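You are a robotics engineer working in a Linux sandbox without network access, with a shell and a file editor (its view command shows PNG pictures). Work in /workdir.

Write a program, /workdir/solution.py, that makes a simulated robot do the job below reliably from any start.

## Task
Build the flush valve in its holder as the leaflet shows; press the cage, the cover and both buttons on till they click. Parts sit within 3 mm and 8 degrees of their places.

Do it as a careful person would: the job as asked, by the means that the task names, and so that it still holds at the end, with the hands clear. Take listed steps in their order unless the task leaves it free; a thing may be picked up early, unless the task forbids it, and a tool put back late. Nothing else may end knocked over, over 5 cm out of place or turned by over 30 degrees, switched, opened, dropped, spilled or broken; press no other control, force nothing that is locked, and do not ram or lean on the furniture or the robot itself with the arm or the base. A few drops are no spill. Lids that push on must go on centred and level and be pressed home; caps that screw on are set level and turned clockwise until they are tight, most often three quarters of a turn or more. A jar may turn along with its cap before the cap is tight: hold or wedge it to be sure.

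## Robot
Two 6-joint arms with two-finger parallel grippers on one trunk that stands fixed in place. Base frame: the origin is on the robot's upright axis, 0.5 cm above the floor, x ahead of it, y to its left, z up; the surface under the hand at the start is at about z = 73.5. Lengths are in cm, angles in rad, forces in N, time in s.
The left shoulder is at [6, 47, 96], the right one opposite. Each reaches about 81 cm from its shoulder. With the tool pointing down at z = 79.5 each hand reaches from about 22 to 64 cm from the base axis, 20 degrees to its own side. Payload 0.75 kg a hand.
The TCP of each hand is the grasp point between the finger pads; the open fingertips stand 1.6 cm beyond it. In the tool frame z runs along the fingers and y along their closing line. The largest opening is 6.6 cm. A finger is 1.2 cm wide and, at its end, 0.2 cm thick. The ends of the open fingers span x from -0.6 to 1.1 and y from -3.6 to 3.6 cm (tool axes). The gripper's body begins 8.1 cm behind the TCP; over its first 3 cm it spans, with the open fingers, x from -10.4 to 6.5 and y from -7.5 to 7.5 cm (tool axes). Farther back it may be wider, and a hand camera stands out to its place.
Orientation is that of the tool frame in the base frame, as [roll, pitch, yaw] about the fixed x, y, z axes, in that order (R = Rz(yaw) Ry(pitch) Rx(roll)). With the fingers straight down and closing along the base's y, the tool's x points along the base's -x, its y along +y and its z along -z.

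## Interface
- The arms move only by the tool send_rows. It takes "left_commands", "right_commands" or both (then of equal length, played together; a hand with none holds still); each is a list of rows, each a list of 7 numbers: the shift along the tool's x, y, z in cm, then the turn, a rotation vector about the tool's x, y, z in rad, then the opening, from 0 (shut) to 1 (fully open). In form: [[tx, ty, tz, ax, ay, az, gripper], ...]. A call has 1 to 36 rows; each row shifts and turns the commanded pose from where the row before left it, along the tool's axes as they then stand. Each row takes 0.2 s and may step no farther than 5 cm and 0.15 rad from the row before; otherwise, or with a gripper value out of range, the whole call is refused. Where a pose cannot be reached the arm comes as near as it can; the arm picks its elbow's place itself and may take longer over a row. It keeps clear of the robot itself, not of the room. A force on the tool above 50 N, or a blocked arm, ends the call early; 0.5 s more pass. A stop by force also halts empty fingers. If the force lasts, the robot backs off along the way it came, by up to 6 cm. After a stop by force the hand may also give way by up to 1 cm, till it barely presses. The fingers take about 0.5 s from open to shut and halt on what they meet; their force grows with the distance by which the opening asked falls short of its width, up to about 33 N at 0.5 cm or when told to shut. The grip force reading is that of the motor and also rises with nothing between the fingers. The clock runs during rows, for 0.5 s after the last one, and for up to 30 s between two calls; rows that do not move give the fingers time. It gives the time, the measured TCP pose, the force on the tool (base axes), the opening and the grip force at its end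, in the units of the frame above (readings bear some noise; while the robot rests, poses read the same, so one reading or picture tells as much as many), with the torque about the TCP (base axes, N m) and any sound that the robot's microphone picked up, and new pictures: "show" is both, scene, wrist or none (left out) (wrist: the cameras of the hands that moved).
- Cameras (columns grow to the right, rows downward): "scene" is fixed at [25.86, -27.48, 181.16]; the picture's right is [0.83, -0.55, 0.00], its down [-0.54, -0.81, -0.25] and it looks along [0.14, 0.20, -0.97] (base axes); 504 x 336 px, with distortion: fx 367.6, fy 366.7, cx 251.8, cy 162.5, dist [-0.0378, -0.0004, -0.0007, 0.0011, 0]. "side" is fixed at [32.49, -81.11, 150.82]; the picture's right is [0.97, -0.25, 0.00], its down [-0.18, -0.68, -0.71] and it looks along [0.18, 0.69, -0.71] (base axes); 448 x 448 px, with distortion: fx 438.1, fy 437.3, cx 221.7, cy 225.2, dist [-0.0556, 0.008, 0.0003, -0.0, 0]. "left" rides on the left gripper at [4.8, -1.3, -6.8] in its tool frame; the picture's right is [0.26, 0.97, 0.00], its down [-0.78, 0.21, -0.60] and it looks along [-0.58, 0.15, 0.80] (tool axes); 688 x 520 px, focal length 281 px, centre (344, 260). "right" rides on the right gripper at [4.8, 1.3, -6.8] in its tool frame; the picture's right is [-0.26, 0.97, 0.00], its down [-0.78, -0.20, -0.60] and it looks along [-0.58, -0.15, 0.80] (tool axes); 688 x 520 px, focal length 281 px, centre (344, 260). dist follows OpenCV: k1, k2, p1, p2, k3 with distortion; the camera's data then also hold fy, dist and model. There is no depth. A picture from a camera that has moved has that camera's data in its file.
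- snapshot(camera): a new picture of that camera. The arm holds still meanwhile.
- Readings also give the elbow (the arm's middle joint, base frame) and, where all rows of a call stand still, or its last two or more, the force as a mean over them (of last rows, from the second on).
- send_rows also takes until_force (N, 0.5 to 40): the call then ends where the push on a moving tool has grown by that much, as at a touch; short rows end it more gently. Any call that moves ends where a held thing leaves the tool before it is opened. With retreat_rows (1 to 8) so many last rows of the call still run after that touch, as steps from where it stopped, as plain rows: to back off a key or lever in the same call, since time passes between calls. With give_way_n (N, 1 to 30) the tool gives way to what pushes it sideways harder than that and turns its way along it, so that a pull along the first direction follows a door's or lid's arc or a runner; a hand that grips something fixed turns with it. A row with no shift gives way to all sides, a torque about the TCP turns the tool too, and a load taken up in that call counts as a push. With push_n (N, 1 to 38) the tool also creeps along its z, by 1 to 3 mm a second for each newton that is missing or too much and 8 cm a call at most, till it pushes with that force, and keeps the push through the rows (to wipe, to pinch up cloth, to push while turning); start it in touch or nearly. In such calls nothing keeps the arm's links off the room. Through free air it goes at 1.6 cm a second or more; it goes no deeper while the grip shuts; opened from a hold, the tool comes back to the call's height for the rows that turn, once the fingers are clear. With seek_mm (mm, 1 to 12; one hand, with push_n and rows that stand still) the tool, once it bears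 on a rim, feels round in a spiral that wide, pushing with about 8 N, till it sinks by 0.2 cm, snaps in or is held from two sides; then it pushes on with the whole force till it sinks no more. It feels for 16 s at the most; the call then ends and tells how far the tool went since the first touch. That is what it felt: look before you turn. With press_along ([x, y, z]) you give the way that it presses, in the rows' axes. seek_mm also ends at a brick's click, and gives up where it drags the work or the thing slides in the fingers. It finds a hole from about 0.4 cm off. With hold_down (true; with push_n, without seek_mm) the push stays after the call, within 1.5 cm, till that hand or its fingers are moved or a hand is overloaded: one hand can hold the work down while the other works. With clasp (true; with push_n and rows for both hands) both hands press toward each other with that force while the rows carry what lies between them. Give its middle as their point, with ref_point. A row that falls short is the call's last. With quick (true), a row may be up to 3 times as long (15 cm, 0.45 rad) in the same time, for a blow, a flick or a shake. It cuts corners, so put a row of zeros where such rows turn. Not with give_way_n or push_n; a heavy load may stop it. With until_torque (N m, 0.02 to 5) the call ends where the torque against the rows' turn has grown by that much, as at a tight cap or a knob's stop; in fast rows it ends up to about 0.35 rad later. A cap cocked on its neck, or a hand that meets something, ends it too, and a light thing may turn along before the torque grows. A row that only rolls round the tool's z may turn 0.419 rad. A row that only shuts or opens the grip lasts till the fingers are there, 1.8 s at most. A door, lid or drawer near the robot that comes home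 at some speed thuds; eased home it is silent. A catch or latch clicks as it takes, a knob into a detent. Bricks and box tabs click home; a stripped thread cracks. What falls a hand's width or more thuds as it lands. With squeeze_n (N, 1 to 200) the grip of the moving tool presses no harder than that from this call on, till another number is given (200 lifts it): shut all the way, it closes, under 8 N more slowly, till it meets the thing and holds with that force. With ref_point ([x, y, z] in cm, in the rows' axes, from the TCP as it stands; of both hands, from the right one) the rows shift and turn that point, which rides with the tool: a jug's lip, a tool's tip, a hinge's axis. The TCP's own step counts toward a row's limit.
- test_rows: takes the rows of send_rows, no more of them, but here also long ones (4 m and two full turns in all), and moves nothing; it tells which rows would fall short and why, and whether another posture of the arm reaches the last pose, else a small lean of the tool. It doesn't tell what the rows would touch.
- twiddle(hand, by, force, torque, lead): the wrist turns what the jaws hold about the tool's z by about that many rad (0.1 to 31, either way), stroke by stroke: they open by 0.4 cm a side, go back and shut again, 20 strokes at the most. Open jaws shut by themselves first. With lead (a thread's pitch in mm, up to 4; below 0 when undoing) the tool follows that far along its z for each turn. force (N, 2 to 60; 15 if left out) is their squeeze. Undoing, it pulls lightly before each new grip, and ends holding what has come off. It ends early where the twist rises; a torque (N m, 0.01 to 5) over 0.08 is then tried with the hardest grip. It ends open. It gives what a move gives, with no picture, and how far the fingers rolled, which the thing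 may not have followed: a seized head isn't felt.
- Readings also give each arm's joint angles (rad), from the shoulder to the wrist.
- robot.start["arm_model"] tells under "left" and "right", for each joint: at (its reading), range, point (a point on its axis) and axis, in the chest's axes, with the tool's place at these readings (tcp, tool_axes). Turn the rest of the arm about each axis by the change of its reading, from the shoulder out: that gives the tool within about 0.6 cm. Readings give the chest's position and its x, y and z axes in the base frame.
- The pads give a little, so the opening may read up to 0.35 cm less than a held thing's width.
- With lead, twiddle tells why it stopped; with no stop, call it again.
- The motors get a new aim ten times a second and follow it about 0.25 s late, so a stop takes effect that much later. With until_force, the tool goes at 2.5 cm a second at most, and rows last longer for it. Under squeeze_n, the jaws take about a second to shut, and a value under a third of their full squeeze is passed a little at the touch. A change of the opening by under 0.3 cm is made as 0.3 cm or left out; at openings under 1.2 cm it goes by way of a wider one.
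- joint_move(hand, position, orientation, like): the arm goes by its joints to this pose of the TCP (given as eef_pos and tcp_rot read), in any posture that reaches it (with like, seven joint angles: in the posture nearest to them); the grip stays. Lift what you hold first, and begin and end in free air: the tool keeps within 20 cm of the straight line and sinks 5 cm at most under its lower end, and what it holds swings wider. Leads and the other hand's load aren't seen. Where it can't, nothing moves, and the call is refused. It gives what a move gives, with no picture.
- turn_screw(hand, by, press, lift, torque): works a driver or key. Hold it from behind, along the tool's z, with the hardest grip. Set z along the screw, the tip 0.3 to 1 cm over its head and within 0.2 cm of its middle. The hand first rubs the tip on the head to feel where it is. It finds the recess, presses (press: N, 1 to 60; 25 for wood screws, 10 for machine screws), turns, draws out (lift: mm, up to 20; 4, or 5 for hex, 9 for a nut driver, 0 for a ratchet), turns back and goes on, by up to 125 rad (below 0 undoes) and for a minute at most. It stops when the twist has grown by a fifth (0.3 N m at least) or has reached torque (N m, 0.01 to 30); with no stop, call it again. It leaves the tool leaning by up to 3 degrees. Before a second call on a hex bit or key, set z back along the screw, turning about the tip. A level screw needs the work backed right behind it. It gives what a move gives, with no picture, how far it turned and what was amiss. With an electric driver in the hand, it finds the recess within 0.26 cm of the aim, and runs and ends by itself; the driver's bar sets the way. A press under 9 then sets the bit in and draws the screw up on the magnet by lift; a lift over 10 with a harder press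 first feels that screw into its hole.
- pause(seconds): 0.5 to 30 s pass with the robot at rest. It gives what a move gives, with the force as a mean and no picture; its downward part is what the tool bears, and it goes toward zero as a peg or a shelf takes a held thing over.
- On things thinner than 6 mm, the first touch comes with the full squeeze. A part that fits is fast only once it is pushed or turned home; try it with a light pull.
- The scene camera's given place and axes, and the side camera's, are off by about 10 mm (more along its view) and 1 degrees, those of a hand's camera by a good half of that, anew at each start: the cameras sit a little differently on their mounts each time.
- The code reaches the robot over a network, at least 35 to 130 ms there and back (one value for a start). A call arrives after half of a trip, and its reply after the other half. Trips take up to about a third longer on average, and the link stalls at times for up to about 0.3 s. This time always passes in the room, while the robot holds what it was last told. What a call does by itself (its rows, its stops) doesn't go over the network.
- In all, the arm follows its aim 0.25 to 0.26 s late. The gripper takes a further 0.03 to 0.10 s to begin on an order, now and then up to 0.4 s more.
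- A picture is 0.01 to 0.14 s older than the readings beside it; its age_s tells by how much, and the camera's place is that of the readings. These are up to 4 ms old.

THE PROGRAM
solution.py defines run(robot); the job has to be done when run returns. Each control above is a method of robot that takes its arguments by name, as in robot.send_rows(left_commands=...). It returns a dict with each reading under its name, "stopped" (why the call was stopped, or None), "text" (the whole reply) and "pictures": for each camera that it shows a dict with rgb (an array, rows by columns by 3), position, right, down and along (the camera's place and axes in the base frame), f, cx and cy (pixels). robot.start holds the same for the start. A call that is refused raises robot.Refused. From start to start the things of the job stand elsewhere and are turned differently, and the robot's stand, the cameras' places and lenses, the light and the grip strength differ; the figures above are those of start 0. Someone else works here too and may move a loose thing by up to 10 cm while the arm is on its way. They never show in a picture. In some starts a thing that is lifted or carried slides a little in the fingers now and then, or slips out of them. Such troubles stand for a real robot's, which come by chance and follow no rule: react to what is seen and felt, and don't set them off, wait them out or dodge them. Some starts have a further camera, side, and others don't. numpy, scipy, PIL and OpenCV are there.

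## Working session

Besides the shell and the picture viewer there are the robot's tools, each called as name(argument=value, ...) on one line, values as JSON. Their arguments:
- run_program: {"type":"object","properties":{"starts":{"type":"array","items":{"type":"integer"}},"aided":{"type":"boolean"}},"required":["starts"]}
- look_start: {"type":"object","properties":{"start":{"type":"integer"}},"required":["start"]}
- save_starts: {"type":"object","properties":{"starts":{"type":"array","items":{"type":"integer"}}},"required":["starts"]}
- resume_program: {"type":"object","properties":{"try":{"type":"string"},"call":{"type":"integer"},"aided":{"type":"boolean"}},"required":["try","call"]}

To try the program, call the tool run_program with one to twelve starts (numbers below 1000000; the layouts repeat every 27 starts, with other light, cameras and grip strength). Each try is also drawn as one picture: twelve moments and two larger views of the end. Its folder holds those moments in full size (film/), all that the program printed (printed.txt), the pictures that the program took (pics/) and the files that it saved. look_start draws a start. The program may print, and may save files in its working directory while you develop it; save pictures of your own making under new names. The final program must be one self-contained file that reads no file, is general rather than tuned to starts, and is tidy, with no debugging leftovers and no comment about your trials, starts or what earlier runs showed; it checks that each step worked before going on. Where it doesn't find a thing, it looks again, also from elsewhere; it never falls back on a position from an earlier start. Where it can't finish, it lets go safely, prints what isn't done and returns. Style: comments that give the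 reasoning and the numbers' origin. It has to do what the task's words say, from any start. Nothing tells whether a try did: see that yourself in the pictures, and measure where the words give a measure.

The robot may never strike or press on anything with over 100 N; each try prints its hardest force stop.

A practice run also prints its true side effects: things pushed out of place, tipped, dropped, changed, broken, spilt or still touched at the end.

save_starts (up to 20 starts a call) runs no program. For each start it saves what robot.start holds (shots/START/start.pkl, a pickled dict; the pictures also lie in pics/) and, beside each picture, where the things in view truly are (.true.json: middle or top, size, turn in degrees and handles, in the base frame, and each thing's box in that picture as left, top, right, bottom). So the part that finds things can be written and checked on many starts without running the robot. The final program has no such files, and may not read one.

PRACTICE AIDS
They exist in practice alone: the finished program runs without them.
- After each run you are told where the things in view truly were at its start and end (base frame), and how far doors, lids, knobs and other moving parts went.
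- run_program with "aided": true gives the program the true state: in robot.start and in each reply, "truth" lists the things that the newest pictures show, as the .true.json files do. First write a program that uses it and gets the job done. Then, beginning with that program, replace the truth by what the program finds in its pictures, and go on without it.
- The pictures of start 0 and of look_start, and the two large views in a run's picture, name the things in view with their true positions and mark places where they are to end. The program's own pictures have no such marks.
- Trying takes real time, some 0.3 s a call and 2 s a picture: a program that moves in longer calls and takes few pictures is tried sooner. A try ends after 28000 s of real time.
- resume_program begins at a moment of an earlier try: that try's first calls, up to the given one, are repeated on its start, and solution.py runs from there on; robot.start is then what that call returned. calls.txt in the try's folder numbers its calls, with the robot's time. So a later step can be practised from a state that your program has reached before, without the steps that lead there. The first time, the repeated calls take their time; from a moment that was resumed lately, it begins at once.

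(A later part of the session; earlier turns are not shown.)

```bash
cd /workdir && grep -n "def vantage" -A48 src/h_plan.py; cat dev/x_lean.py; cat dev/ed.py; cat src/j_scout.py
```

```text
292:    def vantage(self, side, point, ray, distances, slopes, busy=(), watched=None):
293-        """A tool pose from which the hand's camera sees a point along one of its rays.
294-
295-        slopes are the tool's tilts to try, in degrees; busy are poses that the other hand will take.
296-        """
297-        world = self.world
298-        slopes = np.multiply(slopes, DEG)
299-        bearing = np.arctan2(*(point - world.pose(side + " shoulder")[:3, 3])[1::-1])
300-        azimuths = bearing + np.arange(-75, 76, 15) * DEG
301-        azimuth, tilt, distance = (a.ravel() for a in np.meshgrid(azimuths, slopes, distances))
302-        mount = world.value[side + " camera"]
303-        tools = frame(point, leaning(azimuth, tilt)) @ frame(-mount[:3, 3] - np.outer(distance, mount[:3, :3] @ ray))
304-        hand = hand_shapes(WIDEST)[2]
305-        costs = strain(world.joints_for(side, tools)) + 0.1 * distance + 0.5 * np.abs(tilt - slopes[0])
306-        costs += crowding(np.min([hand.distance(tools, self.obstacles()), lowest(tools, hand.corners).min(-1),
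307-                                  self.body_room(side, tools, hand)], 0), 2.5, 5)
308-        # The line of sight should pass 2 cm before the deck's edge.
309-        lines, edge = (tools @ mount)[:, :3, 3] - point, apply(world.pose("robot"), np.insert(DECK, 1, 0)) - point
310-        costs += np.maximum(edge[0] + 2 - lines[:, 0] * np.clip(edge[2] / np.maximum(lines[:, 2], 1), 0, 1), 0)
311-        solids = [solid for name, solid in world.solids().items() if name in PARTS and world.loose(name)]
312-        if len(busy):
313-            other = np.concatenate([apply(T, shape.skin) for shape, poses in self.bodies(
314-                OTHER[side], world.joints_for(OTHER[side], np.array(busy))) for T in poses])
315-            free = np.isfinite(costs)
316-            costs[free] += crowding(self.arm_room(side, world.joints_for(side, tools[free]), other), 4, 7)
317-            # Two views tell most when they cross squarely.
318-            costs += 1.5 * (unit(tools[:, :2, 1]) @ unit(busy[0][:2, 1])) ** 2
319-            solids += [(shape, busy[0], 1) for shape in hand_shapes(world.gap[OTHER[side]])[:2]]
320-        for k in np.flatnonzero(np.isfinite(costs)) if watched is not None else ():
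321-            back = inverse(tools[k] @ mount)
322-            hidden = first_hit([(s, back @ T, scale) for s, T, scale in solids], apply(back, watched))[0] < 0.9
323-            costs[k] += 4 * hidden.mean()
324-        return tools[costs.argmin()] if np.isfinite(costs.min()) else None
325-
326-    def way(self, side, goal):
327-        """Joint angles from here to a goal, or None: all turn evenly, and the shoulder lifts the hand over things."""
328-        world, start = self.world, self.world.joints[side]
329-        count = 3 + int(np.max(np.abs(goal - start) * (60, 60, 45, 15, 20, 10)) / 2.5)
330-        lifts = np.arange(16) * 0.04
331-        q = np.linspace(start, goal, count)[:, None] - np.outer(lifts, np.eye(6)[1])
332-        tools = world.tool_at(side, q.reshape(-1, 6))
333-        things, arm = self.obstacles(), self.arm_points(OTHER[side])
334-        bodies = [(hand_shapes(max(world.gap[side], 0))[2], tools)]
335-        for name in world.things:
336-            if world.parent[name] == side:
337-                skin = SHAPES[name].skin * world.scale
338-                bodies.append((Shape(BLACK, blocks=[block(*zip(skin.min(0), skin.max(0)))]), tools @ world.value[name]))
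339-        room = np.min([[shape.distance(T, things), shape.distance(T, arm) - 2, lowest(T, shape.corners).min(-1),
340-                        body_room(inverse(world.pose("robot")) @ T, shape)]


# lets go of some parts on purpose, so that they come to lean on a neighbour
_bring = Fitting.bring
DROPPED = set()
def bring(self, hold):
    arm, part, world = self.arm, self.part, self.world
    seed = int(abs(arm.robot.start['left_eef_pos'][0] * 1e4 + arm.robot.start['pictures']['left']['rgb'][:9, :9].sum()))
    order = list(np.random.default_rng(seed).permutation(list(PARTS)[1:]))
    if part.name in order[:DROPS] and part.name not in DROPPED and not self.move.threaded:
        DROPPED.add(part.name); rng = np.random.default_rng(seed + len(DROPPED)); hand = hand_shapes(WIDEST)[2]
        hosts = [n for n in ("green float", "blue float", "cover", "funnel", "big button", "small button") if world.loose(n) and n != part.name]
        r = lambda n: np.ptp(SHAPES[n].skin[:, :2], axis=0).min() / 2
        for k in range(3000):
            a = rng.uniform(0, 6.3)
            if hosts and k < 2000:
                h = hosts[rng.integers(len(hosts))]
                spot = world.pose(h)[:3, 3] + rot_z(a)[0] * (r(h) + r(part.name) * rng.uniform(0.2, 0.6)); z = SHAPES[h].height + 0.5
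            else:
                h = "holder"; spot = apply(world.pose(h), np.array([rng.choice([-5.9, 9.9]), rng.uniform(-4, 4), 0])); z = 1.2
            T = raised(part.resting(rot_z(rng.uniform(0, 6.3)), spot, world.scale), z)
            tool = (T @ inverse(world.value[part.name]))[None]
            if strain(world.joints_for(arm.side, tool))[0] < 1.0 and min(lowest(tool, hand.corners).min(), hand.distance(tool, arm.planner.obstacles())[0], arm.planner.body_room(arm.side, backed_off(tool), hand)[0]) > 0.8: break
        else: return _bring(self, hold)
        arm.move_to(raised(tool[0], 3)); arm.slide(tool[0]); note('DROP', part.name, 'on', h, T[:3, 3]); print('DROP', part.name, 'on', h)
        arm.set_gap(WIDEST); arm.back_off(1.3); arm.set_gap(0)
        raise Setback('dropped on purpose')
    _bring(self, hold)
Fitting.bring = bring
DROPS = 3
import glob
def rep(mod,*pairs):
    f=glob.glob(f'/workdir/src/{mod}*.py')[0] if '/' not in mod else mod
    s=open(f).read()
    for a,b in zip(pairs[::2],pairs[1::2]):
        assert s.count(a)==1,(s.count(a),a)
        s=s.replace(a,b)
    open(f,'w').write(s)
def between(mod,a,b,new):
    f=glob.glob(f'/workdir/src/{mod}*.py')[0];s=open(f).read()
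    assert s.count(a)==1,(s.count(a),a)
    i=s.index(a);j=s.index(b,i+len(a)) if b else len(s)
    open(f,'w').write(s[:i]+new+s[j:])
from i_arm import *  #DEV


# ---------------------------------------------------------------------------
# Finding the parts with the hands' cameras.
# ---------------------------------------------------------------------------
# Tool places 30 cm over the table (x, and y to the arm's own side) with the azimuth toward
# the middle and the tilt, in degrees. The first four cover what an arm can reach, and
# differ enough in posture to tell its joints' errors apart.
LOOKOUTS = ((33, 17, 48, 25), (36, 38, -8, 14), (48, 16, 15, 15), (25, 24, 5, 0),
            (50, 40, 75, 20), (27, 46, 5, -8), (26, 8, 75, 0), (53, 44, -5, 15))


class Scout:
    def __init__(self, world, planner, arms):
        self.world, self.planner, self.arms = world, planner, arms

    def lookouts(self, rows):
        for x, y, azimuth, tilt in rows:
            for side, arm in self.arms.items():
                outward = np.sign(SHOULDER[side][1, 3])
                yield arm, frame((x, outward * y, 30), leaning(-outward * azimuth * DEG, tilt * DEG))

    def survey(self, start):
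        """Finds the parts and, from how they shift between the views, the errors of arms and cameras."""
        world = self.world
        sights = [Sight(world, Picture(start["pictures"][side]), side) for side in SHOULDER]
        for sight in sights:
            sight.read(search=True, fingers=True)
        for arm, T in self.lookouts(LOOKOUTS[:4]):
            # The fingers show how the camera is mounted, best at more than one opening.
            arm.opening = 0.4 if len(sights) < 4 else 1.0
            with contextlib.suppress(Setback):
                arm.move_to(T)
            sights.append(arm.look(search=True, fingers=True))
        # The first pictures were read with arms that were some degrees off, so all are read again;
        # first those with half-open fingers, whose outline is the hardest to mistake.
        for search in (True, False):
            world.start_over()
            for sight in sights[2:] + sights[:2]:
                sight.again().read(search, fingers=True)
        self.planner.table = [world.pose(name)[:2, 3] for name in world.things + list(SHOULDER)]

    def closer(self, point, distance=28):
        """Views of a spot on the table from each arm that can give one, the nearer arm first."""
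        for side in sorted(SHOULDER, key=lambda s: length(SHOULDER[s][:3, 3] - point)):
            T = self.planner.vantage(side, point * (1, 1, 0), BESIDE_FINGERS, (distance, distance + 6), (10, 0, 20, 30))
            if T is not None:
                yield self.arms[side], T

    def viewpoints(self, names, riddles):
        """Round where the parts last were, then over the whole table, then at what was left unexplained most often.

        Each view comes with whether it is a close one.
        """
        world = self.world
        for name in names & set(world.things):
            yield from zip(self.closer(world.pose(name)[:3, 3]), itertools.repeat(True))
        yield from zip(self.lookouts(LOOKOUTS[::-1]), itertools.repeat(False))
        known = [apply(world.pose(name), SHAPES[name].middle) for name in set(world.things) - world.missing]
        spots = np.reshape([spot for spot in riddles if all(length((spot - p)[:2]) > 2 for p in known)], (-1, 3))
        for _ in range(6):
            if len(spots):
                near = length(spots[:, None] - spots) < 5
                near = near[near.sum(1).argmax()]
                yield from zip(self.closer(spots[near].mean(0)), itertools.repeat(True))
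                spots = spots[~near]

    def find(self, names):
        """Looks from one place after another until none of these parts is missing; tells whether so."""
        riddles = []
        for (arm, T), close in self.viewpoints(names & self.world.missing, riddles):
            if not names & self.world.missing:
                break
            with contextlib.suppress(Setback):
                arm.opening = 1.0
                arm.move_to(T)
                sight = arm.look(search=True)
                if close:
                    sight.search(close)
                riddles += sight.riddles
        return not names & self.world.missing
```

```bash
cd /workdir && ls runs | tail -24; cat dev/lg; grep -n "== seat" -A70 runs/040_start408/printed.txt | cut -c1-150 | head -130; cat dev/debug_tail.py
```

```text
038_start68
038_start77
039_start392
039_start393
039_start394
039_start395
039_start396
039_start397
039_start398
039_start399
039_start400
039_start401
039_start402
039_start403
040_start405
040_start406
040_start407
040_start408
040_start409
040_start410
040_start411
040_start412
040_start413
040_start414
#!/bin/bash
# lg RUN FROM TO [exclude regex]
awk -v a=$2 -v b=$3 '$1>=a && $1<=b' $(ls -d /workdir/runs/*$1 | tail -1)/log.txt | grep -Ev "${4:-zzzz}" | cut -c1-${W:-150}


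# ======================= development only =======================
import pickle, time, traceback, os, sys
np.set_printoptions(precision=2, suppress=True, linewidth=220)
LOG = []
STATE = dict(calls=0, t=0.0, pics=0, truth={})
T0 = time.time()
def note(*a):
    LOG.append(" ".join((f"{STATE['calls']} " + ' '.join(str(np.round(x, 1)) if isinstance(x, np.ndarray) else f'{x:.2f}' if isinstance(x, (float, np.floating)) else str(x) for x in a)).replace("[ ", "[").split()))
class Spy:
    def __init__(s, robot): s.robot = robot; s.start = robot.start; s.Refused = robot.Refused
    def __getattr__(s, k):
        def f(**kw):
            STATE['calls'] += 1
            r = getattr(s.robot, k)(**kw)
            STATE['t'] = r.get('time_s', STATE['t'])
            for t in r.get('truth', []): STATE['truth'][t['name']] = t
            extra = {n: v for n, v in r.items() if v and not n.startswith(('left', 'right', 'chest')) and n not in ('text', 'time_s', 'truth', 'pictures', 'taken', 'stops so far')}
            if extra: note('   !!', extra)
            CALLS.append((STATE['calls'], k, kw, {n: v for n, v in r.items() if n not in ('pictures',)}))
            return r
        return f
CALLS = []
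SIGHTS = []
def _snap(w): return {k: (v.copy() if hasattr(v, 'copy') else v) for k, v in w.__dict__.items()}
_review, _search = Sight.review, Sight.search
def review(self, *a, **k):
    before = _snap(self.world)
    out = _review(self, *a, **k)
    n = len(SIGHTS)
    cv2.imwrite(f's{n:03d}.jpg', self.picture.rgb[:, :, ::-1], [cv2.IMWRITE_JPEG_QUALITY, 97, cv2.IMWRITE_JPEG_SAMPLING_FACTOR, cv2.IMWRITE_JPEG_SAMPLING_FACTOR_444])
    after = _snap(self.world); after.pop('cov')
    SIGHTS.append(dict(n=n, call=STATE['calls'], camera=self.camera, f=self.picture.f, centre=self.picture.centre, before=before, after=after, truth=dict(STATE['truth']),
                       pix={k: f._pixels()[0].astype(np.float32) for k, f in self.fits.items() if f.support}, sup={k: (f.support, f.surprise, f.amount) for k, f in self.fits.items() if f.support}))
    note(f'   #{n}', self.camera[0], len(self.seen), ' '.join(f"{k}:{f.support:.2f}/{f.surprise:.1f}" for k, f in self.fits.items() if f.support and f.amount > 30 and (f.merit < .4 or f.surprise > 4.5 or self.world.parent[k] in SHOULDER)))
    return out
def search(self, *a):
    m = set(self.world.missing); t = time.time(); _search(self, *a)
    if m - self.world.missing: note('   found', [(n, round(float(self.world.trust[n]), 2)) for n in m - self.world.missing], 'missing', len(self.world.missing) if len(self.world.missing) > 3 else self.world.missing, time.time() - t)
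Sight.review, Sight.search = review, search
_run = run
def run(robot):
    try:
        _run(Spy(robot))
    except Exception:
        note(traceback.format_exc()); print(traceback.format_exc()[-600:])
    note('sim', STATE['t'], 'real', time.time() - T0, 'pictures', len(SIGHTS))
    print(LOG[-1])
    open('log.txt', 'w').write('\n'.join(LOG) + '\n')
    pickle.dump((SIGHTS, CALLS), open('log.pkl', 'wb'))
```

```bash
cd /workdir && cat src/i_arm.py
```

```text
from h_plan import *  #DEV


# ---------------------------------------------------------------------------
# Driving an arm. Its joints are soft and stick, so it is steered by joint.
# ---------------------------------------------------------------------------
# From moving the empty arm to and fro: a joint sags for each cm of its lever, and only
# turns once its aim leads by its friction, which also grows with the lever.
SAG_PER_CM, FRICTION_PER_CM = 0.023 * DEG, 0.013 * DEG
FRICTION = np.array([0.28, 0.05, 0.1, 0.15, 0.08, 0.28]) * DEG


class Setback(Exception):
    """A step didn't work out; the part in question is tried again from a fresh look."""


class Blocked(Setback):
    """A move can't be made; nothing has moved."""


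class Arm:
    def __init__(self, robot, planner, arms, side):
        self.robot, self.planner, self.arms, self.side = robot, planner, arms, side
        self.world = world = planner.world
        self.lost, self.opening, self.width, self.sight = False, 1.0, 0.0, None
        self.read(robot.start)
        self.forget_aim()
        self.mount = inverse(self.reading(robot.start, side)) @ Picture(robot.start["pictures"][side]).given
        # The description gives about 5 mm, more along the view, and half a degree.
        world.put(side + " camera", self.mount, spread((0.35, 0.35, 0.7), 0.4 * DEG), side)

    @property
    def q(self):
        return self.world.joints[self.side]

    @property
    def pose(self):
        return self.world.pose(self.side)

    @property
    def gap(self):
        return self.world.gap[self.side]

    @property
    def other(self):
        return self.arms[OTHER[self.side]]

    @property
    def held(self):
        return next((name for name in PARTS if self.world.parent[name] == self.side), None)

    @property
    def gripping(self):
        """Whether the fingers are still about as far apart as when they shut on the part."""
        return not self.lost and self.gap > max(self.width - 0.6, 0.6 * self.width)

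    @staticmethod
    def reading(reply, side):
        return frame(reply[side + "_eef_pos"], Rotation.from_euler("xyz", reply[side + "_tcp_rot"]).as_matrix())

    def read(self, reply):
        self.reply = reply
        if any(sound in str(reply.get("heard")) for sound in ("snap", "click")):
            self.world.clicked.add(self.world.in_work)
        for side, shoulder in SHOULDER.items():
            self.world.read_arm(side, joints_for(inverse(shoulder) @ self.reading(reply, side)),
                                reply[side + "_finger_gap"])

    def forget_aim(self):
        """Guesses the motors' aim from the joints; the next two trips through free air will correct it."""
        self.aim, self.unsure = self.q + SAG_PER_CM * levers(self.q), 2
        # lean: which way each joint bears against its friction (-1 to 1); drift: the lead left unexplained.
        self.lean, self.drift = np.zeros(6), np.zeros(6)

    def play(self, aims, **options):
        """Sends one row for each set of joint aims."""
        aims = np.clip(aims, *AIM_RANGE)
        for first in range(0, len(aims), 36):
            poses = tool_at(np.vstack([self.aim, aims[first:first + 36]]))
            rows = [[*offset(A, B).tolist(), self.opening] for A, B in zip(poses, poses[1:])]
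            self.read(self.robot.send_rows(**{self.side + "_commands": rows}, **options))
            self.aim = aims[first:first + 36][-1]
            if self.reply["stopped"] or "out of reach" in self.reply["text"]:
                # A stop puts the commands of both arms back to where they stand.
                for arm in self.arms.values():
                    arm.forget_aim()
                self.lost |= "left the tool" in str(self.reply["stopped"])
                raise Setback(f"the {self.side} arm fell short ({self.reply['stopped'] or 'out of reach'})")

    def drive(self, path, pace):
        """Goes through joint aims at up to pace cm a row, easing in and out."""
        path = np.vstack([self.aim, path])
        knots = np.linspace(0, len(path) - 1, 4 * len(path))
        path = np.transpose([np.interp(knots, np.arange(len(path)), joint) for joint in path.T])
        poses = tool_at(path)
        steps = inverse(poses[:-1]) @ poses[1:]
        # Effort is counted in rows; 0.12 rad keeps a row inside the limit of 0.15.
        effort = np.max([length(steps[:, :3, 3]) / pace, length(rotvec_of(steps[:, :3, :3])) / 0.12,
                         np.abs(np.diff(path, axis=0)).max(1) / 0.22], 0)
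        effort = np.r_[0, np.cumsum(1e-6 + effort)]
        count = int(np.ceil(effort[-1] + min(effort[-1], 2)))
        speed = np.minimum(3, np.minimum(np.arange(count) + 1, count - np.arange(count)))
        marks = np.cumsum(speed) / speed.sum() * effort[-1]
        self.play(np.transpose([np.interp(marks, effort, joint) for joint in path.T]))

    def follow(self, path, pace, push=None, trip=False):
        """Brings the joints through these angles by aiming ahead of them.

        With push the tool is expected to touch something, and bears down with that many newtons.
        """
        path = np.vstack([self.q, path])
        sag, friction = SAG_PER_CM * levers(path), FRICTION + FRICTION_PER_CM * np.abs(levers(path))
        aims = path + sag + self.drift
        for k in range(1, len(path)):
            self.lean = np.clip(self.lean + 6 * (path[k] - path[k - 1]) / friction[k], -1, 1)
            aims[k] += self.lean * friction[k]
        if push:
            aims -= push * (adjoint(frame(-PAD)) @ jacobian(self.q))[:3].T @ self.pose[2, :3] / STIFFNESS
        self.drive(aims[1:], pace)
        if push is None:
            lead = self.aim - self.q - sag[-1]
            felt = np.clip((lead - self.drift + 4 * (self.q - path[0])) / friction[-1], -1, 1)
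            self.lean = np.where(np.ptp(path, axis=0) < DEG, felt, self.lean)
            unexplained = lead - self.lean * friction[-1]
            # A trip ends in free air, so what is left over there can only be an error in the aim.
            if trip and (self.unsure > 0 or length(jacobian(self.q)[:3] @ unexplained) > 1):
                note("   aim", unexplained / DEG)  #DEV
                self.aim, self.drift, self.unsure = self.aim - unexplained, np.zeros(6), self.unsure - 1
            else:
                # Each move also has a scatter of its own, so only half of what is seen is put down to drift.
                # What amounts to over a centimetre is no drift but a touch, which must not grow into a push.
                drift = np.clip((self.drift + unexplained) / 2, -2.5 * DEG, 2.5 * DEG)
                self.drift = drift / max(length(jacobian(self.q)[:3] @ drift), 1)

    def joints_for(self, T):
        """The joints may go a little beyond the range that plans keep to, and stay as far out as they are."""
        q, leeway = self.world.joints_for(self.side, T), np.array([5, 1, 12, 5, 8, 5]) * DEG
        if np.any((q < np.minimum(LOWEST - leeway, self.q - DEG)) | (q > np.maximum(HIGHEST + leeway, self.q + DEG))):
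            raise Blocked(f"the {self.side} arm can't reach there")
        return q

    def slide(self, T, pace=1.0, push=None):
        """Moves the tool in a straight line."""
        here = self.pose
        way = offset(here, T)
        shares = np.linspace(0, 1, 2 + int(length(way[:3]) / 0.3))[1:]
        self.follow(self.joints_for(np.array([here @ nudge(s * way) for s in shares])), pace, push)

    def settle(self, T, point=PAD, within=0.1, tries=4):
        """Nudges the arm until a point of the tool frame is where the pose T puts it; height counts less."""
        for _ in range(tries):
            miss = apply(T, point) - apply(self.pose, point)
            if length(miss * (1, 1, 0.3)) < within:
                break
            # Going back up a little would only turn the shoulder's great friction round.
            self.slide(raised(T, -np.clip(miss[2], 0, 2 * within)), 3.0)
        note("   settle", _, miss * 10, offset(self.pose, T)[3:] / DEG, "drift", self.drift / DEG)  #DEV

    def move_to(self, T, margin=10):
        """Goes through the air. The other arm, if idle, makes way when it is within margin of the goal."""
        q = self.joints_for(T)
        gaps = self.planner.arm_gaps(self.side, q)
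        if margin and not self.other.held and (gaps.min() < 2.5 or gaps[-1] < margin):
            self.other.park()
        path = self.planner.way(self.side, q)
        if path is None:
            raise Blocked(f"the {self.side} arm's way is blocked")
        self.follow(path, 3.0 if self.held else 4.5, trip=True)

    def try_move(self, T, margin=10):
        """For moves that the job can do without; tells whether the arm went there."""
        try:
            self.move_to(T, margin)
        except Blocked:
            return False
        return True

    def park(self):
        """Draws the hand back high before its own shoulder."""
        self.move_to(frame(SHOULDER[self.side][:3, 3] * (1, 0.9, 0) + (24, 0, 28), leaning(0, 5 * DEG)), margin=0)

    def set_gap(self, gap, **options):
        self.opening = float(np.clip(gap / WIDEST, 0, 1))
        self.play(np.array([self.aim]), **options)

    def look(self, search=False, fingers=False):
        """Takes a picture and learns what it can from it."""
        picture = Picture(self.robot.snapshot(camera=self.side)["pictures"][self.side])
        # The arm creeps on for a moment after a move; the picture's own place is the newest reading.
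        tool = inverse(SHOULDER[self.side]) @ picture.given @ inverse(self.mount)
        self.world.read_arm(self.side, joints_for(tool), self.gap)
        self.sight = Sight(self.world, picture, self.side)
        self.sight.read(search, fingers)
        return self.sight

    def check_hold(self, shift, angle):
        """Sees how the held part sits; it may have slid between the pads and pivoted round their closing line.

        Gives False if it should be in plain view but can't be made out.
        """
        world, name = self.world, self.held
        if not self.gripping:
            raise Setback("it has left the fingers")
        before = world.value[name]
        A = adjoint(inverse(before) @ frame(PAD))
        world.loosen(name, A @ spread((shift, shift / 3, shift), (angle / 2, angle, angle / 2)) @ A.T)
        sight = self.look()
        # Where it is hidden from this camera, the other one has to tell.
        if sight.fits[name].merit < 0.45 and sight.fits[name].amount > 30:
            world.put(name, before, A @ spread((0.3, 0.05, 0.3), (2 * DEG, 12 * DEG, 2 * DEG)) @ A.T, self.side)
            fit = sight.follow(name, [np.r_[A @ (x, 0, z, 0, pivot * DEG, 0), 0] for pivot in (0, -12, 12, -24, 24)
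                                      for x, z in ((0, 0), (0, 0.6), (0.5, 0.2), (-0.5, 0.2))])
            note("refit in hand", fit.support, fit.surprise)  #DEV
            if fit.merit <= 0.4:
                return False
        change = offset(before, world.value[name]) / np.repeat([.1, DEG], 3)  #DEV
        if np.abs(change).max() > 1.2: note("in hand change", change, self.gap)  #DEV
        return True

    def shut(self, squeeze):
        self.set_gap(0, squeeze_n=squeeze)
        self.width, self.lost = self.gap, False

    def back_off(self, share=1.0):
        """Draws the hand up and back along the fingers; where the joints don't allow that, the shoulder lifts it."""
        try:
            self.slide(backed_off(self.pose, share), 1.2)
        except Blocked:
            self.follow(self.q - np.outer((1, 2, 3, 4), np.eye(6)[1]) * DEG, 1.2)

    def let_go(self, parent):
        """Opens the fingers and backs the hand away; the part rides on parent from now on."""
        self.world.hand_over(self.held, parent)
        self.set_gap(self.width + SPARE)
        # Tips that have dropped past the rim of a wider part below would wedge on it and lift the
        # valve out of its holder. So they go straight up first, and open wider if they grip anything.
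        with contextlib.suppress(Blocked):
            self.slide(raised(self.pose, 0.6), 0.6)
        if self.reply[self.side + "_gripper_force"] > 5:
            self.set_gap(WIDEST)
        self.back_off(0.9)
```

```bash
cd /workdir && grep -n "== seat" -A100 runs/040_start408/log.txt | grep -v "settle\|   #" | cut -c1-130 | head -90; grep -c . runs/040_start408/log.txt; cat runs/040_start408/printed.txt | head -30; grep -n "SETBACK" runs/040_start408/log.txt | head
```

```text
69:47 == seat
70-47 plan seat left tilt 30 stops 0 costs 0.09 0.13
71-50 #43 l 4
73-53 #44 l 3
75-54 gap 0.65 expected 0.75 23.80
76-56 #45 l 3 seat:0.68/0.1
77-59 #46 l 5 seat:0.67/0.2
78-60 #47 r 11 seat:0.65/1.8
79-60 error [-1.2 -0.1 47. 0.1 0.1 -0.6] [-1.6 0.1 46.9 0.5 0.4 -0.8]
80-61 sink 0 [3. 1.2 41.2 0. -0.4 -0.3] [-4.7, 7.0, -0.8] 0.65
81-62 sink 1 [1.9 -0.5 32. -0.2 -0.2 -0.6] [0.1, 0.7, 1.4] 0.65
82-63 sink 0 [2.8 0.5 30.1 0.1 -0.4 -0.6] [1.1, -1.3, 1.5] 0.65
83-64 #48 l 5 seat:0.66/0.9
84-65 #49 r 10 seat:0.64/2.0
85-65 error [2.8 0.5 30.1 0.1 -0.4 -0.6] [2.5 0.7 29.2 -0. -0.6 -0.5]
87-67 sink 0 [1.7 -0.5 19. 0. -0. -0.5] [-0.3, 0.3, 0.9] 0.65
88-68 sink 1 [-0.2 -0.6 13.4 -0.2 0.1 -0.3] [-1.1, 0.2, 0.8] 0.65
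89-70 #50 l 5 seat:0.68/0.5
90-71 #51 r 10 seat:0.62/1.5
91-71 error [-0.2 -0.6 13.3 -0.2 0.1 -0.3] [-0.7 0.4 12.8 0.2 0.1 -0.6]
92-72 #52 l 5 seat:0.68/1.0
93-73 #53 r 10 seat:0.62/1.4
94-73 error [-0.7 -0.9 12.8 0.2 0.1 -0.6] [-0.7 -1. 12.8 0.2 0.1 -0.6]
96-76 sink 0 [-0.1 1. 11. 0.1 0. 0.2] [-1.8, 1.5, 5.6] 0.65
97-77 sink 3 [-0.2 1.8 11. 0.4 0.2 -0.1] [-2.0, -0.6, 14.1] 0.62
98-78 sink 4 [-0.2 1.6 11. 0.3 0. -0. ] [-0.7, 0.5, 10.9] 0.62
99-80 #54 l 3 seat:0.38/3.3 gasket:0.30/2.1
100-80 refit in hand 0.71 3.37
101-80 in hand change [-3.1 12.8 0.9 10.2 2.9 -5.8] 0.65
102-81 #55 r 9 seat:0.69/1.2
103-81 error [-0.1 1. 11. 0.1 0. -0. ] [-3.3 13.8 10.7 10.3 2.7 -5.8]
104-83 #56 l 5 seat:0.71/1.3
105-84 #57 r 9 seat:0.71/1.1 gasket:0.39/2.1
106-84 error [-2.6 15. 24.3 10.1 2.6 -5.7] [-2.9 15.8 24.8 11.1 2.9 -5.9]
108-86 sink 0 [-0.4 1.4 20.9 0.4 0.2 0.1] [-2.0, 2.1, 4.1] 0.65
109-87 sink 2 [-0.3 3.1 20.9 0.8 -0. -0. ] [-0.1, -0.1, 12.0] 0.65
110-88 sink 4 [0. 1.9 20.8 0.3 -0.3 0.2] [-6.2, 6.8, 5.6] 0.65
111-90 #58 l 6 seat:0.72/1.1 gasket:0.38/1.0
112-90 in hand change [0.5 -1.6 0.5 -2. -0.5 -0.3] 0.62
113-91 #59 r 10 seat:0.66/0.8
114-91 error [-0.2 4. 20.9 0.5 -0.3 0.2] [0.5 2. 20.5 -1.8 -0.9 -0.1]
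115-93 sink 0 [0.1 -0.2 29.5 -0.1 -0.1 -0.1] [8.1, -8.2, -0.8] 0.65
116-94 #60 l 6 seat:0.69/0.9 gasket:0.34/1.6
117-95 #61 r 10 seat:0.64/0.6
118-95 error [0.1 -0.2 29.5 -0.1 -0.1 -0.1] [0.1 0.1 29.4 0. -0.2 0.1]
120-97 sink 0 [0.6 -0.8 21.1 0.1 -0.1 -0.2] [-4.6, 3.0, 6.2] 0.65
121-98 sink 2 [0.4 2.2 21. 0.6 -0.2 -0.2] [-2.2, 1.6, 8.5] 0.62
122-99 sink 4 [-0.1 2.1 20.9 -0. -0.1 0.5] [-7.1, 7.7, 5.7] 0.62
123-101 #62 l 6 seat:0.70/1.6 gasket:0.37/1.3
124-101 in hand change [0.5 -1.9 0.5 -1.7 -0.5 -1.7] 0.62
125-102 #63 r 10 seat:0.67/1.5
126-102 error [0.4 2.5 21. -0.1 -0.3 0.6] [0.9 0.9 20.5 -1.6 -0.7 -1.2]
127-103 sink 6 [-0.1 0.3 20.5 -0.1 -0. 0. ] [5.4, -5.3, 4.9] 0.62
128-104 sink 10 [-0.4 -2.2 19.9 -0.1 0. -0.1] [-1.7, 1.7, 7.5] 0.62
129-105 sink 10 [-0.4 0.7 19.9 0. -0.1 0.1] [-0.8, -0.2, 12.1] 0.62
130-106 sink 14 [-1.1 2. 19.7 0.1 0.1 0.2] [-0.8, 1.8, 18.0] 0.62
131-107 sink 16 [-0.9 1.5 19.8 0.3 -0.2 0.1] [6.7, -4.1, 13.5] 0.62
132-109 #64 l 6 seat:0.65/1.3 gasket:0.36/2.4
133-109 in hand change [0.9 -2.2 1.1 -2.1 -0.8 -0.2] 0.62
134-110 #65 r 10 seat:0.66/1.0
135-110 error [0.6 2.4 20.3 0.3 -0.5 0.1] [1.5 0.4 20.6 -1.7 -1.4 -0.2]
136-112 sink 0 [-0.6 0.5 29.1 0.2 0.1 -0.2] [5.0, -5.7, -1.5] 0.62
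137-113 #66 l 6 seat:0.66/0.9 gasket:0.37/1.9
138-114 #67 r 9 seat:0.61/1.6 gasket:0.32/1.0
139-114 error [-0.6 0.5 29.1 0.2 0.1 -0.2] [-0.3 0.3 29.3 0.2 0.1 -0. ]
141-117 sink 0 [0.7 3.5 21.3 0.7 -0.2 -0. ] [-5.9, 5.2, 3.1] 0.62
142-118 sink 4 [-0. 3. 21. 0.4 -0.1 0.1] [4.7, -4.0, 10.3] 0.62
143-120 #68 l 6 seat:0.66/0.8 gasket:0.32/1.1
144-121 #69 r 10 seat:0.65/1.7
145-121 error [-0.6 1.6 20.7 -0. 0. -0. ] [0.2 2.2 20.2 0.2 -0.8 0.3]
146-123 sink 0 [-5.5 -3.9 25.2 -0.9 1. 0.4] [-6.3, 6.5, -0.6] 0.62
147-124 #70 l 6 seat:0.65/1.1 gasket:0.33/1.0
148-125 #71 r 9 seat:0.66/1.7 gasket:0.29/1.2
149-125 error [-5.5 -3.9 25.2 -0.9 1. 0.4] [-6.3 -3.3 25.9 0.1 2. 0.5]
151-130 sink 0 [0.1 3.6 21.2 0.8 -0.2 -0.2] [0.2, -1.2, 7.0] 0.62
152-131 sink 4 [-0.2 1.2 20.7 0.2 -0.3 -0. ] [-5.2, 3.9, 5.1] 0.62
153-133 #72 l 6 seat:0.66/2.2 gasket:0.31/1.6
154-133 in hand change [0.8 -3.7 0.2 -3.5 -0.8 -2. ] 0.62
155-134 #73 r 10 seat:0.67/1.6
156-134 error [0.3 3.9 21.2 0.5 -0.3 -0.2] [0.9 0.7 20.5 -2.6 -1.2 -2.3]
157-135 sink 6 [0.9 0.3 20.8 -0. 0. -0.4] [5.0, -5.5, 5.6] 0.62
158-136 sink 10 [-0.2 -0.4 20.3 0.2 -0.1 -0.1] [4.3, -3.9, 7.6] 0.62
159-137 sink 14 [0.3 -0.8 19.7 0. -0.2 0.1] [-2.8, 2.8, 16.9] 0.62
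160-138 sink 14 [0.2 -0.3 19.7 0. -0.2 -0. ] [-5.6, 3.4, 17.7] 0.62
161-139 sink 18 [-0.2 0.6 19.4 0.2 -0. -0. ] [-5.9, 5.6, 19.8] 0.62
162-141 #74 l 6 seat:0.67/1.7 gasket:0.38/3.2
163-141 in hand change [1. -3.8 1.1 -3.5 -0.9 -0.3] 0.62
164-142 #75 r 10 seat:0.64/1.2
165-142 error [-0.3 3. 20.1 0.6 0.2 -0.3] [0.2 -0.5 20.5 -2.7 -0.6 -0.6]
166-144 sink 0 [-2.9 1.4 27.5 0.1 0.1 0. ] [7.1, -7.5, -1.1] 0.62
2372
seat: it doesn't go in
seat: it has turned too far in the fingers
seat: it doesn't go in
seat: it doesn't go in
seat: it doesn't go in
seat: it doesn't go in
seat: it doesn't go in
seat: it doesn't go in
seat: it doesn't go in
seat: it doesn't go in
seat: it doesn't go in
seat: it doesn't go in
seat: it has turned too far in the fingers
seat: it doesn't go in
seat: it doesn't go in
seat: it doesn't go in
Not fitted: seat, seal, tube, green float, blue float, cage, pipe, cover, funnel, big button, small button
2468 sim 3289.90 real 3515.68 pictures 789
219:197 SETBACK seat it doesn't go in
356:343 SETBACK seat it has turned too far in the fingers
506:496 SETBACK seat it doesn't go in
651:638 SETBACK seat it doesn't go in
789:788 SETBACK seat it doesn't go in
934:943 SETBACK seat it doesn't go in
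1096:1107 SETBACK seat it doesn't go in
1254:1275 SETBACK seat it doesn't go in
1377:1412 SETBACK seat it doesn't go in
1515:1552 SETBACK seat it doesn't go in
```

```bash
cd /workdir && sed -n 1,291p src/h_plan.py
```

```text
from g_sight import *  #DEV


# ---------------------------------------------------------------------------
# Planning: which hand takes a part how, where it changes its grip, from where
# the other hand watches, and the way through the air.
# ---------------------------------------------------------------------------
# Costs are in the units of strain(); setting a part down and taking it again is worth this many.
REGRIP = 2.0
# Open fingers stand this much wider than their part: several times the arm's scatter on each side.
SPARE = 1.8
# A part this near to its place's axis is on its way in, or lies on its lead-in.
OVER_PLACE = 1.5
# The line of sight, in a hand's camera, through the half of its picture that the fingers leave free.
BESIDE_FINGERS = unit(np.array([0, -0.42, 1]))
# A grip is an index into the table of azimuths and tilts; kind is the part or the twin of it whose table is meant.
Move = collections.namedtuple("Move", "side kind grip end final threaded")


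def crowding(distance, least, ample):
    """0 with ample room, 1 at the least that will do, infinite below."""
    return np.where(distance < least, np.inf, (np.maximum(ample - distance, 0) / (ample - least)) ** 2)


def backed_off(T, share=1.0):
    """A tool pose on the way to or from a grip: up, and back along the fingers."""
    return raised(T @ frame(-4 * share * UP), 3 * share)


def lowest(poses, points):
    """The heights of a frame's points over the table, for a stack of its poses."""
    return poses[..., 2, :3] @ points.T + poses[..., 2, 3:]


def place_of(world, part):
    """Where a part belongs, going by where its host has come to sit, or is going to."""
    if world.loose(part.host):
        return place_of(world, PARTS[part.host]) @ frame(part.place * world.scale)
    T = world.pose(part.host) @ frame(part.place * world.scale)
    if part.host == "cage":
        # The cage has no direction of its own.
        T = T @ frame(R=rot_z(yaw_of(inverse(T) @ world.pose("seat"))))
    if part.host == "pipe":
        # A pipe that stands too high counts against the funnel, and is pressed home along with it.
        T = raised(T, -misfit(world, PARTS["pipe"])[2])
    return T


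def misfit(world, part):
    """Shift and turn from a part's place to where it is."""
    T = world.pose(part.name)
    return offset(part.turned_like(place_of(world, part), T), T)


class Planner:
    def __init__(self, world):
        self.world = world
        self.table = []
        self.penalties = collections.defaultdict(lambda: np.zeros((len(SHOULDER), *TILTS.shape)))

    def shun(self, move):
        """Makes a grip that failed, and those like it, dearer for the next plan."""
        unlike = np.hypot(wrap(AZIMUTHS - AZIMUTHS[move.grip]) / 2, wrap(TILTS - TILTS[move.grip])) / (12 * DEG)
        self.penalties[move.kind][list(SHOULDER).index(move.side)] += np.exp(-unlike ** 2)

    def obstacles(self, without=()):
        """Surface points of the things that aren't in a hand."""
        world = self.world
        return world.skin([name for name in PARTS if name not in without and world.parent[name] not in SHOULDER])

    def arm_points(self, side):
        return np.concatenate([apply(T, shape.skin) for name, (shape, T, _) in self.world.solids().items()
                               if name.startswith(side) or self.world.parent.get(name) == side]
                              + [apply(self.world.pose(side), hand_shapes(WIDEST)[2].corners)])

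    def bodies(self, side, q):
        """The shapes of hand and forearm, each with its poses at a stack of joint angles."""
        links = [self.world.pose(side + " shoulder") @ F for F in joint_frames(q + self.world.value[side + " offsets"])]
        return (hand_shapes(WIDEST)[2], links[5]), (LINK, links[2])

    def arm_room(self, side, q, points):
        return np.min([shape.distance(poses, points) for shape, poses in self.bodies(side, q)], 0)

    def arm_gaps(self, side, goal):
        """How far an arm stays from the other one, at each step of the direct way to some joint angles."""
        return self.arm_room(side, np.linspace(self.world.joints[side], goal, 15), self.arm_points(OTHER[side]))

    def body_room(self, side, tools, hand):
        """The hand must clear the robot's body both truly and by the readings, which the robot goes by."""
        return np.minimum(body_room(inverse(self.world.pose("robot")) @ tools, hand),
                          body_room(SHOULDER[side] @ tool_at(self.world.joints_for(side, tools)), hand))

    def grips(self, part):
        """The tool in the part's frame, for each azimuth and tilt."""
        scale, axes = self.world.scale, leaning(AZIMUTHS, TILTS, part.slant)
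        return frame(part.grip_points * scale, axes) @ frame(part.aside * scale - PAD)

    def opening(self, half_width):
        return min(2 * half_width * self.world.scale + SPARE, WIDEST)

    @functools.lru_cache(maxsize=None)
    def grip_costs(self, part):
        """Infinite where anything but the pads would touch the part."""
        costs, grips = np.full(AZIMUTHS.shape, np.inf), self.grips(part)
        for half_width in np.unique(part.half_widths):
            these = part.half_widths == half_width
            hand = hand_shapes(2 * half_width * self.world.scale + 0.6)[2]
            costs[these] = np.where(hand.distance(grips[these], part.shape.skin * self.world.scale) > 0.22, 0, np.inf)
        # What is right before the hand's lens runs out of the picture, and is placed poorly.
        from_lens = KDTree(part.shape.skin * self.world.scale).query((grips @ frame(LENS))[..., :3, 3])[0]
        return costs + part.cocking + 2 * crowding(from_lens, 1.5, 5)

    def reach_costs(self, side, part, pose, obstacles=None, heights=(0.0,), push=0, askew=False):
        """The cost of each grip on a part at a pose, and at heights above it.

        push is a force that the joints must have room to aim for; askew allows grips that aren't square to the part.
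        """
        tools = pose @ self.grips(part)
        q = [self.world.joints_for(side, T) for T in (tools, raised(tools, heights[-1]), backed_off(tools))]
        costs = self.grip_costs(part) + np.max(strain(np.array(q)), 0)
        if push:
            costs += crowding(HIGHEST[1] - (q[0] - push * levers(q[0]) / STIFFNESS)[..., 1], 2 * DEG, 6 * DEG)
        costs += 3 * part.askew + part.half_widths if askew else np.where(part.askew, np.inf, 0)
        # With the camera on top the hand hides the work from the other one.
        costs += 0.5 * (tools[..., 2, 0] > 0.2)
        # Pads that close on a slant set a round part rolling when they lose it.
        costs += 4 * tools[..., 2, 1] ** 2
        for half_width in np.unique(part.half_widths):
            hand = hand_shapes(self.opening(half_width))[2]
            these = (part.half_widths == half_width) & np.isfinite(costs)
            # Only the fingertips may come close to the table; the grip is then taken a little higher.
            room, tips = lowest(tools[these], hand.corners), hand.corners[:, 2] > 1
            costs[these] += 0.3 * crowding(room[:, tips].min(-1), -0.1, 0.3) + crowding(room[:, ~tips].min(-1), 0.8, 3)
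            these &= np.isfinite(costs)
            costs[these] += 2 * crowding(np.min([self.body_room(side, backed_off(tools[these], share), hand)
                                                 for share in (0, 0.6, 1.2)], 0), 0.4, 2)
            these &= np.isfinite(costs)
            if obstacles is not None and these.any():
                near = obstacles[length(obstacles - pose[:3, 3]) < 26]
                shut = hand_shapes(2 * half_width * self.world.scale)[2]
                room = ([shut.distance(raised(tools[these], h), near) for h in heights]
                        + [hand.distance(backed_off(raised(tools[these], heights[0]), s), near) for s in (0, 0.4, 1)])
                costs[these] += 2.5 * crowding(np.min(room, 0), 0, 2.5) + 12 * crowding(np.min(room, 0), 0, 0.4)
                if push:
                    # Fingers that come to rest on a neighbour take the push off the part.
                    costs[these] += 1.5 * (shut.distance(raised(tools[these], -0.25), near) < 0)
        return costs

    def free_spots(self, part):
        """Roomy places on the table to set a part down: near either arm, and between them."""
        spots = np.stack(np.meshgrid(np.arange(26, 56, 2.0), np.arange(-40, 41, 2.0)), -1).reshape(-1, 2)
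        known = ConvexHull(self.table).equations
        spots = spots[np.max(spots @ known[:, :2].T + known[:, 2], 1) < 0]
        others = self.obstacles((part.name,))[::3, :2]
        room = np.array([length(others - spot).min() for spot in spots])
        room -= length((part.shape.skin - part.shape.middle)[:, :2]).max()
        picks = {int(np.argmax(np.minimum(room, 7) - 0.25 * length(spots - wish) - 99 * (room < 2)))
                 for wish in ((30, 0), (36, 12), (36, -12), (38, 26), (38, -26))}
        return spots[[k for k in picks if room[k] >= 2]]

    def fetch_costs(self, kinds, obstacles):
        T = self.world.pose(kinds[0].name)
        return np.array([[self.reach_costs(side, kind, T, obstacles, askew=True) for side in SHOULDER]
                         + self.penalties[kind] for kind in kinds])

    def shadowed(self, part):
        """Whether the growing valve will make a loose part much harder to reach than it is now."""
        world, earlier = self.world, STEPS[:STEPS.index(part)]
        valve = np.concatenate([apply(place_of(world, p), p.shape.skin * world.scale) for p in earlier])
        # Its points are scattered by 8 mm, as the survey may be some millimetres off.
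        valve += 0.8 * rot_z(np.arange(len(valve)))[:, 0]
        later = self.fetch_costs([part], np.r_[valve, self.obstacles([p.name for p in (part, *earlier)])]).min()
        worth = later - 2 * REGRIP
        return worth > 0 and self.fetch_costs([part, *part.makeshifts], self.obstacles((part.name,))).min() < worth

    def fetch(self, part):
        """A grip that only brings a part nearer and turns it toward upright; where that ends is left open."""
        kinds = [part, *part.makeshifts]
        costs = self.fetch_costs(kinds, self.obstacles((part.name,)))
        # Near the table the tool tilts 45 degrees either way; the rest of a grip's tilt stays with the part.
        costs += 15 * np.maximum(np.abs(TILTS - 5 * DEG) - 45 * DEG, 0)
        k, side, *grip = np.unravel_index(costs.argmin(), costs.shape)
        note("plan", part.name, side, "askew", k, AZIMUTHS[tuple(grip)] / DEG, "tilt", TILTS[tuple(grip)] / DEG, costs.min((1, 2, 3)))  #DEV
        move = Move(list(SHOULDER)[side], kinds[k], tuple(grip), None, False, False)
        return move if np.isfinite(costs.min()) else None

    def next_move(self, part):
        """The first leg of a part's cheapest way to its place: side, grip, and where that leg ends.

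        It ends at the place itself, or where the part is set down to be taken differently; a part
        that is taken before its turn has to be set down.
        """
        world, sides = self.world, list(SHOULDER)
        goal, early, obstacles = place_of(world, part), part.name != world.in_work, self.obstacles((part.name,))

        def costs(pose, *more):
            return np.array([self.reach_costs(side, part, pose, *more) for side in sides])

        if part.reversible:
            # Of a lying part's two like ends, the one nearer to the robot is to go up.
            T = world.pose(part.name)
            nearest = min((S[:3, 3] for S in SHOULDER.values()), key=lambda p: length(p - T[:3, 3]))
            if T[:3, 2] @ (nearest - T[:3, 3]) < 0:
                world.relabel(part.name, about(part.shape.middle * world.scale, rot_x(np.pi)))
        T = world.pose(part.name)
        start = costs(T, obstacles) + self.penalties[part]
        # A part that is on its way in is pushed on as it sits; it is neither turned nor set down.
        # One that has tipped over on a short lead-in is lifted off like a loose one.
        tipped = part.entries[0] < 3 and goal[:3, 2] @ T[:3, 2] < np.cos(20 * DEG)
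        threaded = not world.loose(part.name) and length(offset(goal, T)[:2]) < OVER_PLACE and not tipped
        goal = part.turned_like(goal, T) if threaded else goal
        # Fitting needs more care than fetching. Turns that leave the part looking the same will do.
        exact = 1.5 * costs(goal, obstacles, np.linspace(0.8, part.entries[0] + 2.5, 3), HARDEST_PUSH * part.tight)
        # A hand that comes from the other arm's side leaves that one little room to watch.
        fingers = (goal @ self.grips(part))[..., :2, 2]
        exact += [np.maximum(fingers @ unit((goal - SHOULDER[OTHER[side]])[:2, 3]), 0) ** 2 for side in sides]
        turns = np.arange(0, len(AZIMUTHS), len(AZIMUTHS) // (1 if threaded else part.folds or len(AZIMUTHS)))
        turned = np.array([np.roll(exact, -k, 1) for k in turns])
        stops = []
        if early or not threaded and np.min(start + turned.min(0)) > start.min() + exact.min() + REGRIP:
            # It may be set down upright or, if it lies on its side, on that side again.
            rests = [np.eye(3)] + [T[:3, :3]] * bool(world.loose(part.name) and abs(T[2, 2]) < 0.5)
            stops = [part.resting(rot_z(yaw) @ rest, spot, world.scale) for spot in self.free_spots(part)
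                     for rest in rests for yaw in np.arange(12) * 30 * DEG]
        tables, checked = [costs(T) for T in stops], set()
        while True:
            # Cost to go for each grip, over up to three stops; obstacles are only checked on the best route.
            layers = [turned.min(0)]
            for _ in range(3 if stops else 0):
                layers.append(np.min([c + np.min(c + layers[-1]) + REGRIP for c in tables], 0))
            totals = start + layers
            totals[0] += np.inf if early else 0
            if np.isinf(totals.min()):
                return None if threaded else self.fetch(part)
            depth, *grip = np.unravel_index(totals.argmin(), totals.shape)
            first = grip = tuple(grip)
            route = []
            for layer in layers[:depth][::-1]:
                route.append(int(np.argmin([c[grip] + np.min(c + layer) for c in tables])))
                grip = np.unravel_index(np.argmin(tables[route[-1]] + layer), layer.shape)
            if checked.issuperset(route):
                break
            for k in set(route) - checked:
                tables[k] = costs(stops[k], obstacles)
            checked.update(route)
        note("plan", part.name, sides[first[0]], "tilt", round(TILTS[first[1:]] / DEG), "stops", depth, "costs", start[first], layers[depth][first])  #DEV
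        spin = AZIMUTHS[turns[turned[(slice(None), *first)].argmin()], 0]
        end = stops[route[0]] if route else goal @ frame(R=rot_z(spin))
        return Move(sides[first[0]], part, first[1:], end, not route, threaded)

    def next_press(self, part):
        """The hand, and its pose, for pressing on the top of a part where it stands."""
        T, obstacles, kind = self.world.pose(part.name), self.obstacles((part.name,)), part.from_above
        costs = self.penalties[kind] + [self.reach_costs(side, kind, T, obstacles, push=HARDEST_PUSH)
                                        for side in SHOULDER]
        side, *grip = np.unravel_index(costs.argmin(), costs.shape)
        note("plan press", part.name, side, TILTS[tuple(grip)] / DEG, costs.min((1, 2)))  #DEV
        return Move(list(SHOULDER)[side], kind, tuple(grip), T, True, True) if np.isfinite(costs.min()) else None

    def refuge(self, side, part):
        """Where over the table a hand can let go of its part, so that it comes to rest as upright as can be."""
        world, hand = self.world, hand_shapes(self.world.gap[side] + SPARE)[2]
        grip, leans = inverse(world.value[part.name]), np.arange(-180, 180, 2.5) * DEG
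        # The part leans round the pads' closing line.
        turns = rot_y(leans) @ rot_z(np.arctan2(grip[0, 1], grip[1, 1]))
        poses = np.array([part.resting(R, np.zeros(2), world.scale) for R in turns])
        # Let go, it tips on as long as that lowers its centre of mass; 5 degrees are kept in hand.
        level = lowest(poses, part.shape.skin.mean(0)[None] * world.scale)[:, 0]
        ends = np.arange(len(leans))
        for _ in leans:
            ends = (ends + np.argmin([level.take(ends + k, mode="wrap") for k in (-1, 0, 1)], 0) - 1) % len(leans)
        tilt = np.max([np.roll(np.abs(leans[ends]), k) for k in (-2, 0, 2)], 0)
        drop = np.maximum(0.9 - lowest(poses @ grip, hand.corners[hand.corners[:, 2] < 1]).min(-1), 0)
        drop = np.maximum(drop, 0.1 - lowest(poses @ grip, hand.corners).min(-1))
        fall = drop + level - level[ends]
        # Hard parts would bounce from higher up.
        gentle = (drop < 2 + 2 * part.rubber) & (fall < 5 + part.rubber)
        costs = np.where(gentle, 3 * tilt + 0.7 * fall + 0.3 * np.abs(leans), np.inf)
        best = np.argsort(costs)[:np.isfinite(costs).sum()]
        places = np.array([frame((*spot, 0), rot_z(yaw))
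                           for spot in self.free_spots(part) for yaw in np.arange(24) * 15 * DEG])
        for k in best:
            options = places @ raised(poses[k], drop[k])
            tools = options @ grip
            room = np.minimum(hand.distance(tools, self.obstacles()),
                              self.body_room(side, backed_off(tools, 0.5), hand) - 2)
            effort = strain(world.joints_for(side, tools)) + crowding(room, 0.4, 2.5)
            if effort.min() < 2:
                return options[effort.argmin()]
        return None
```

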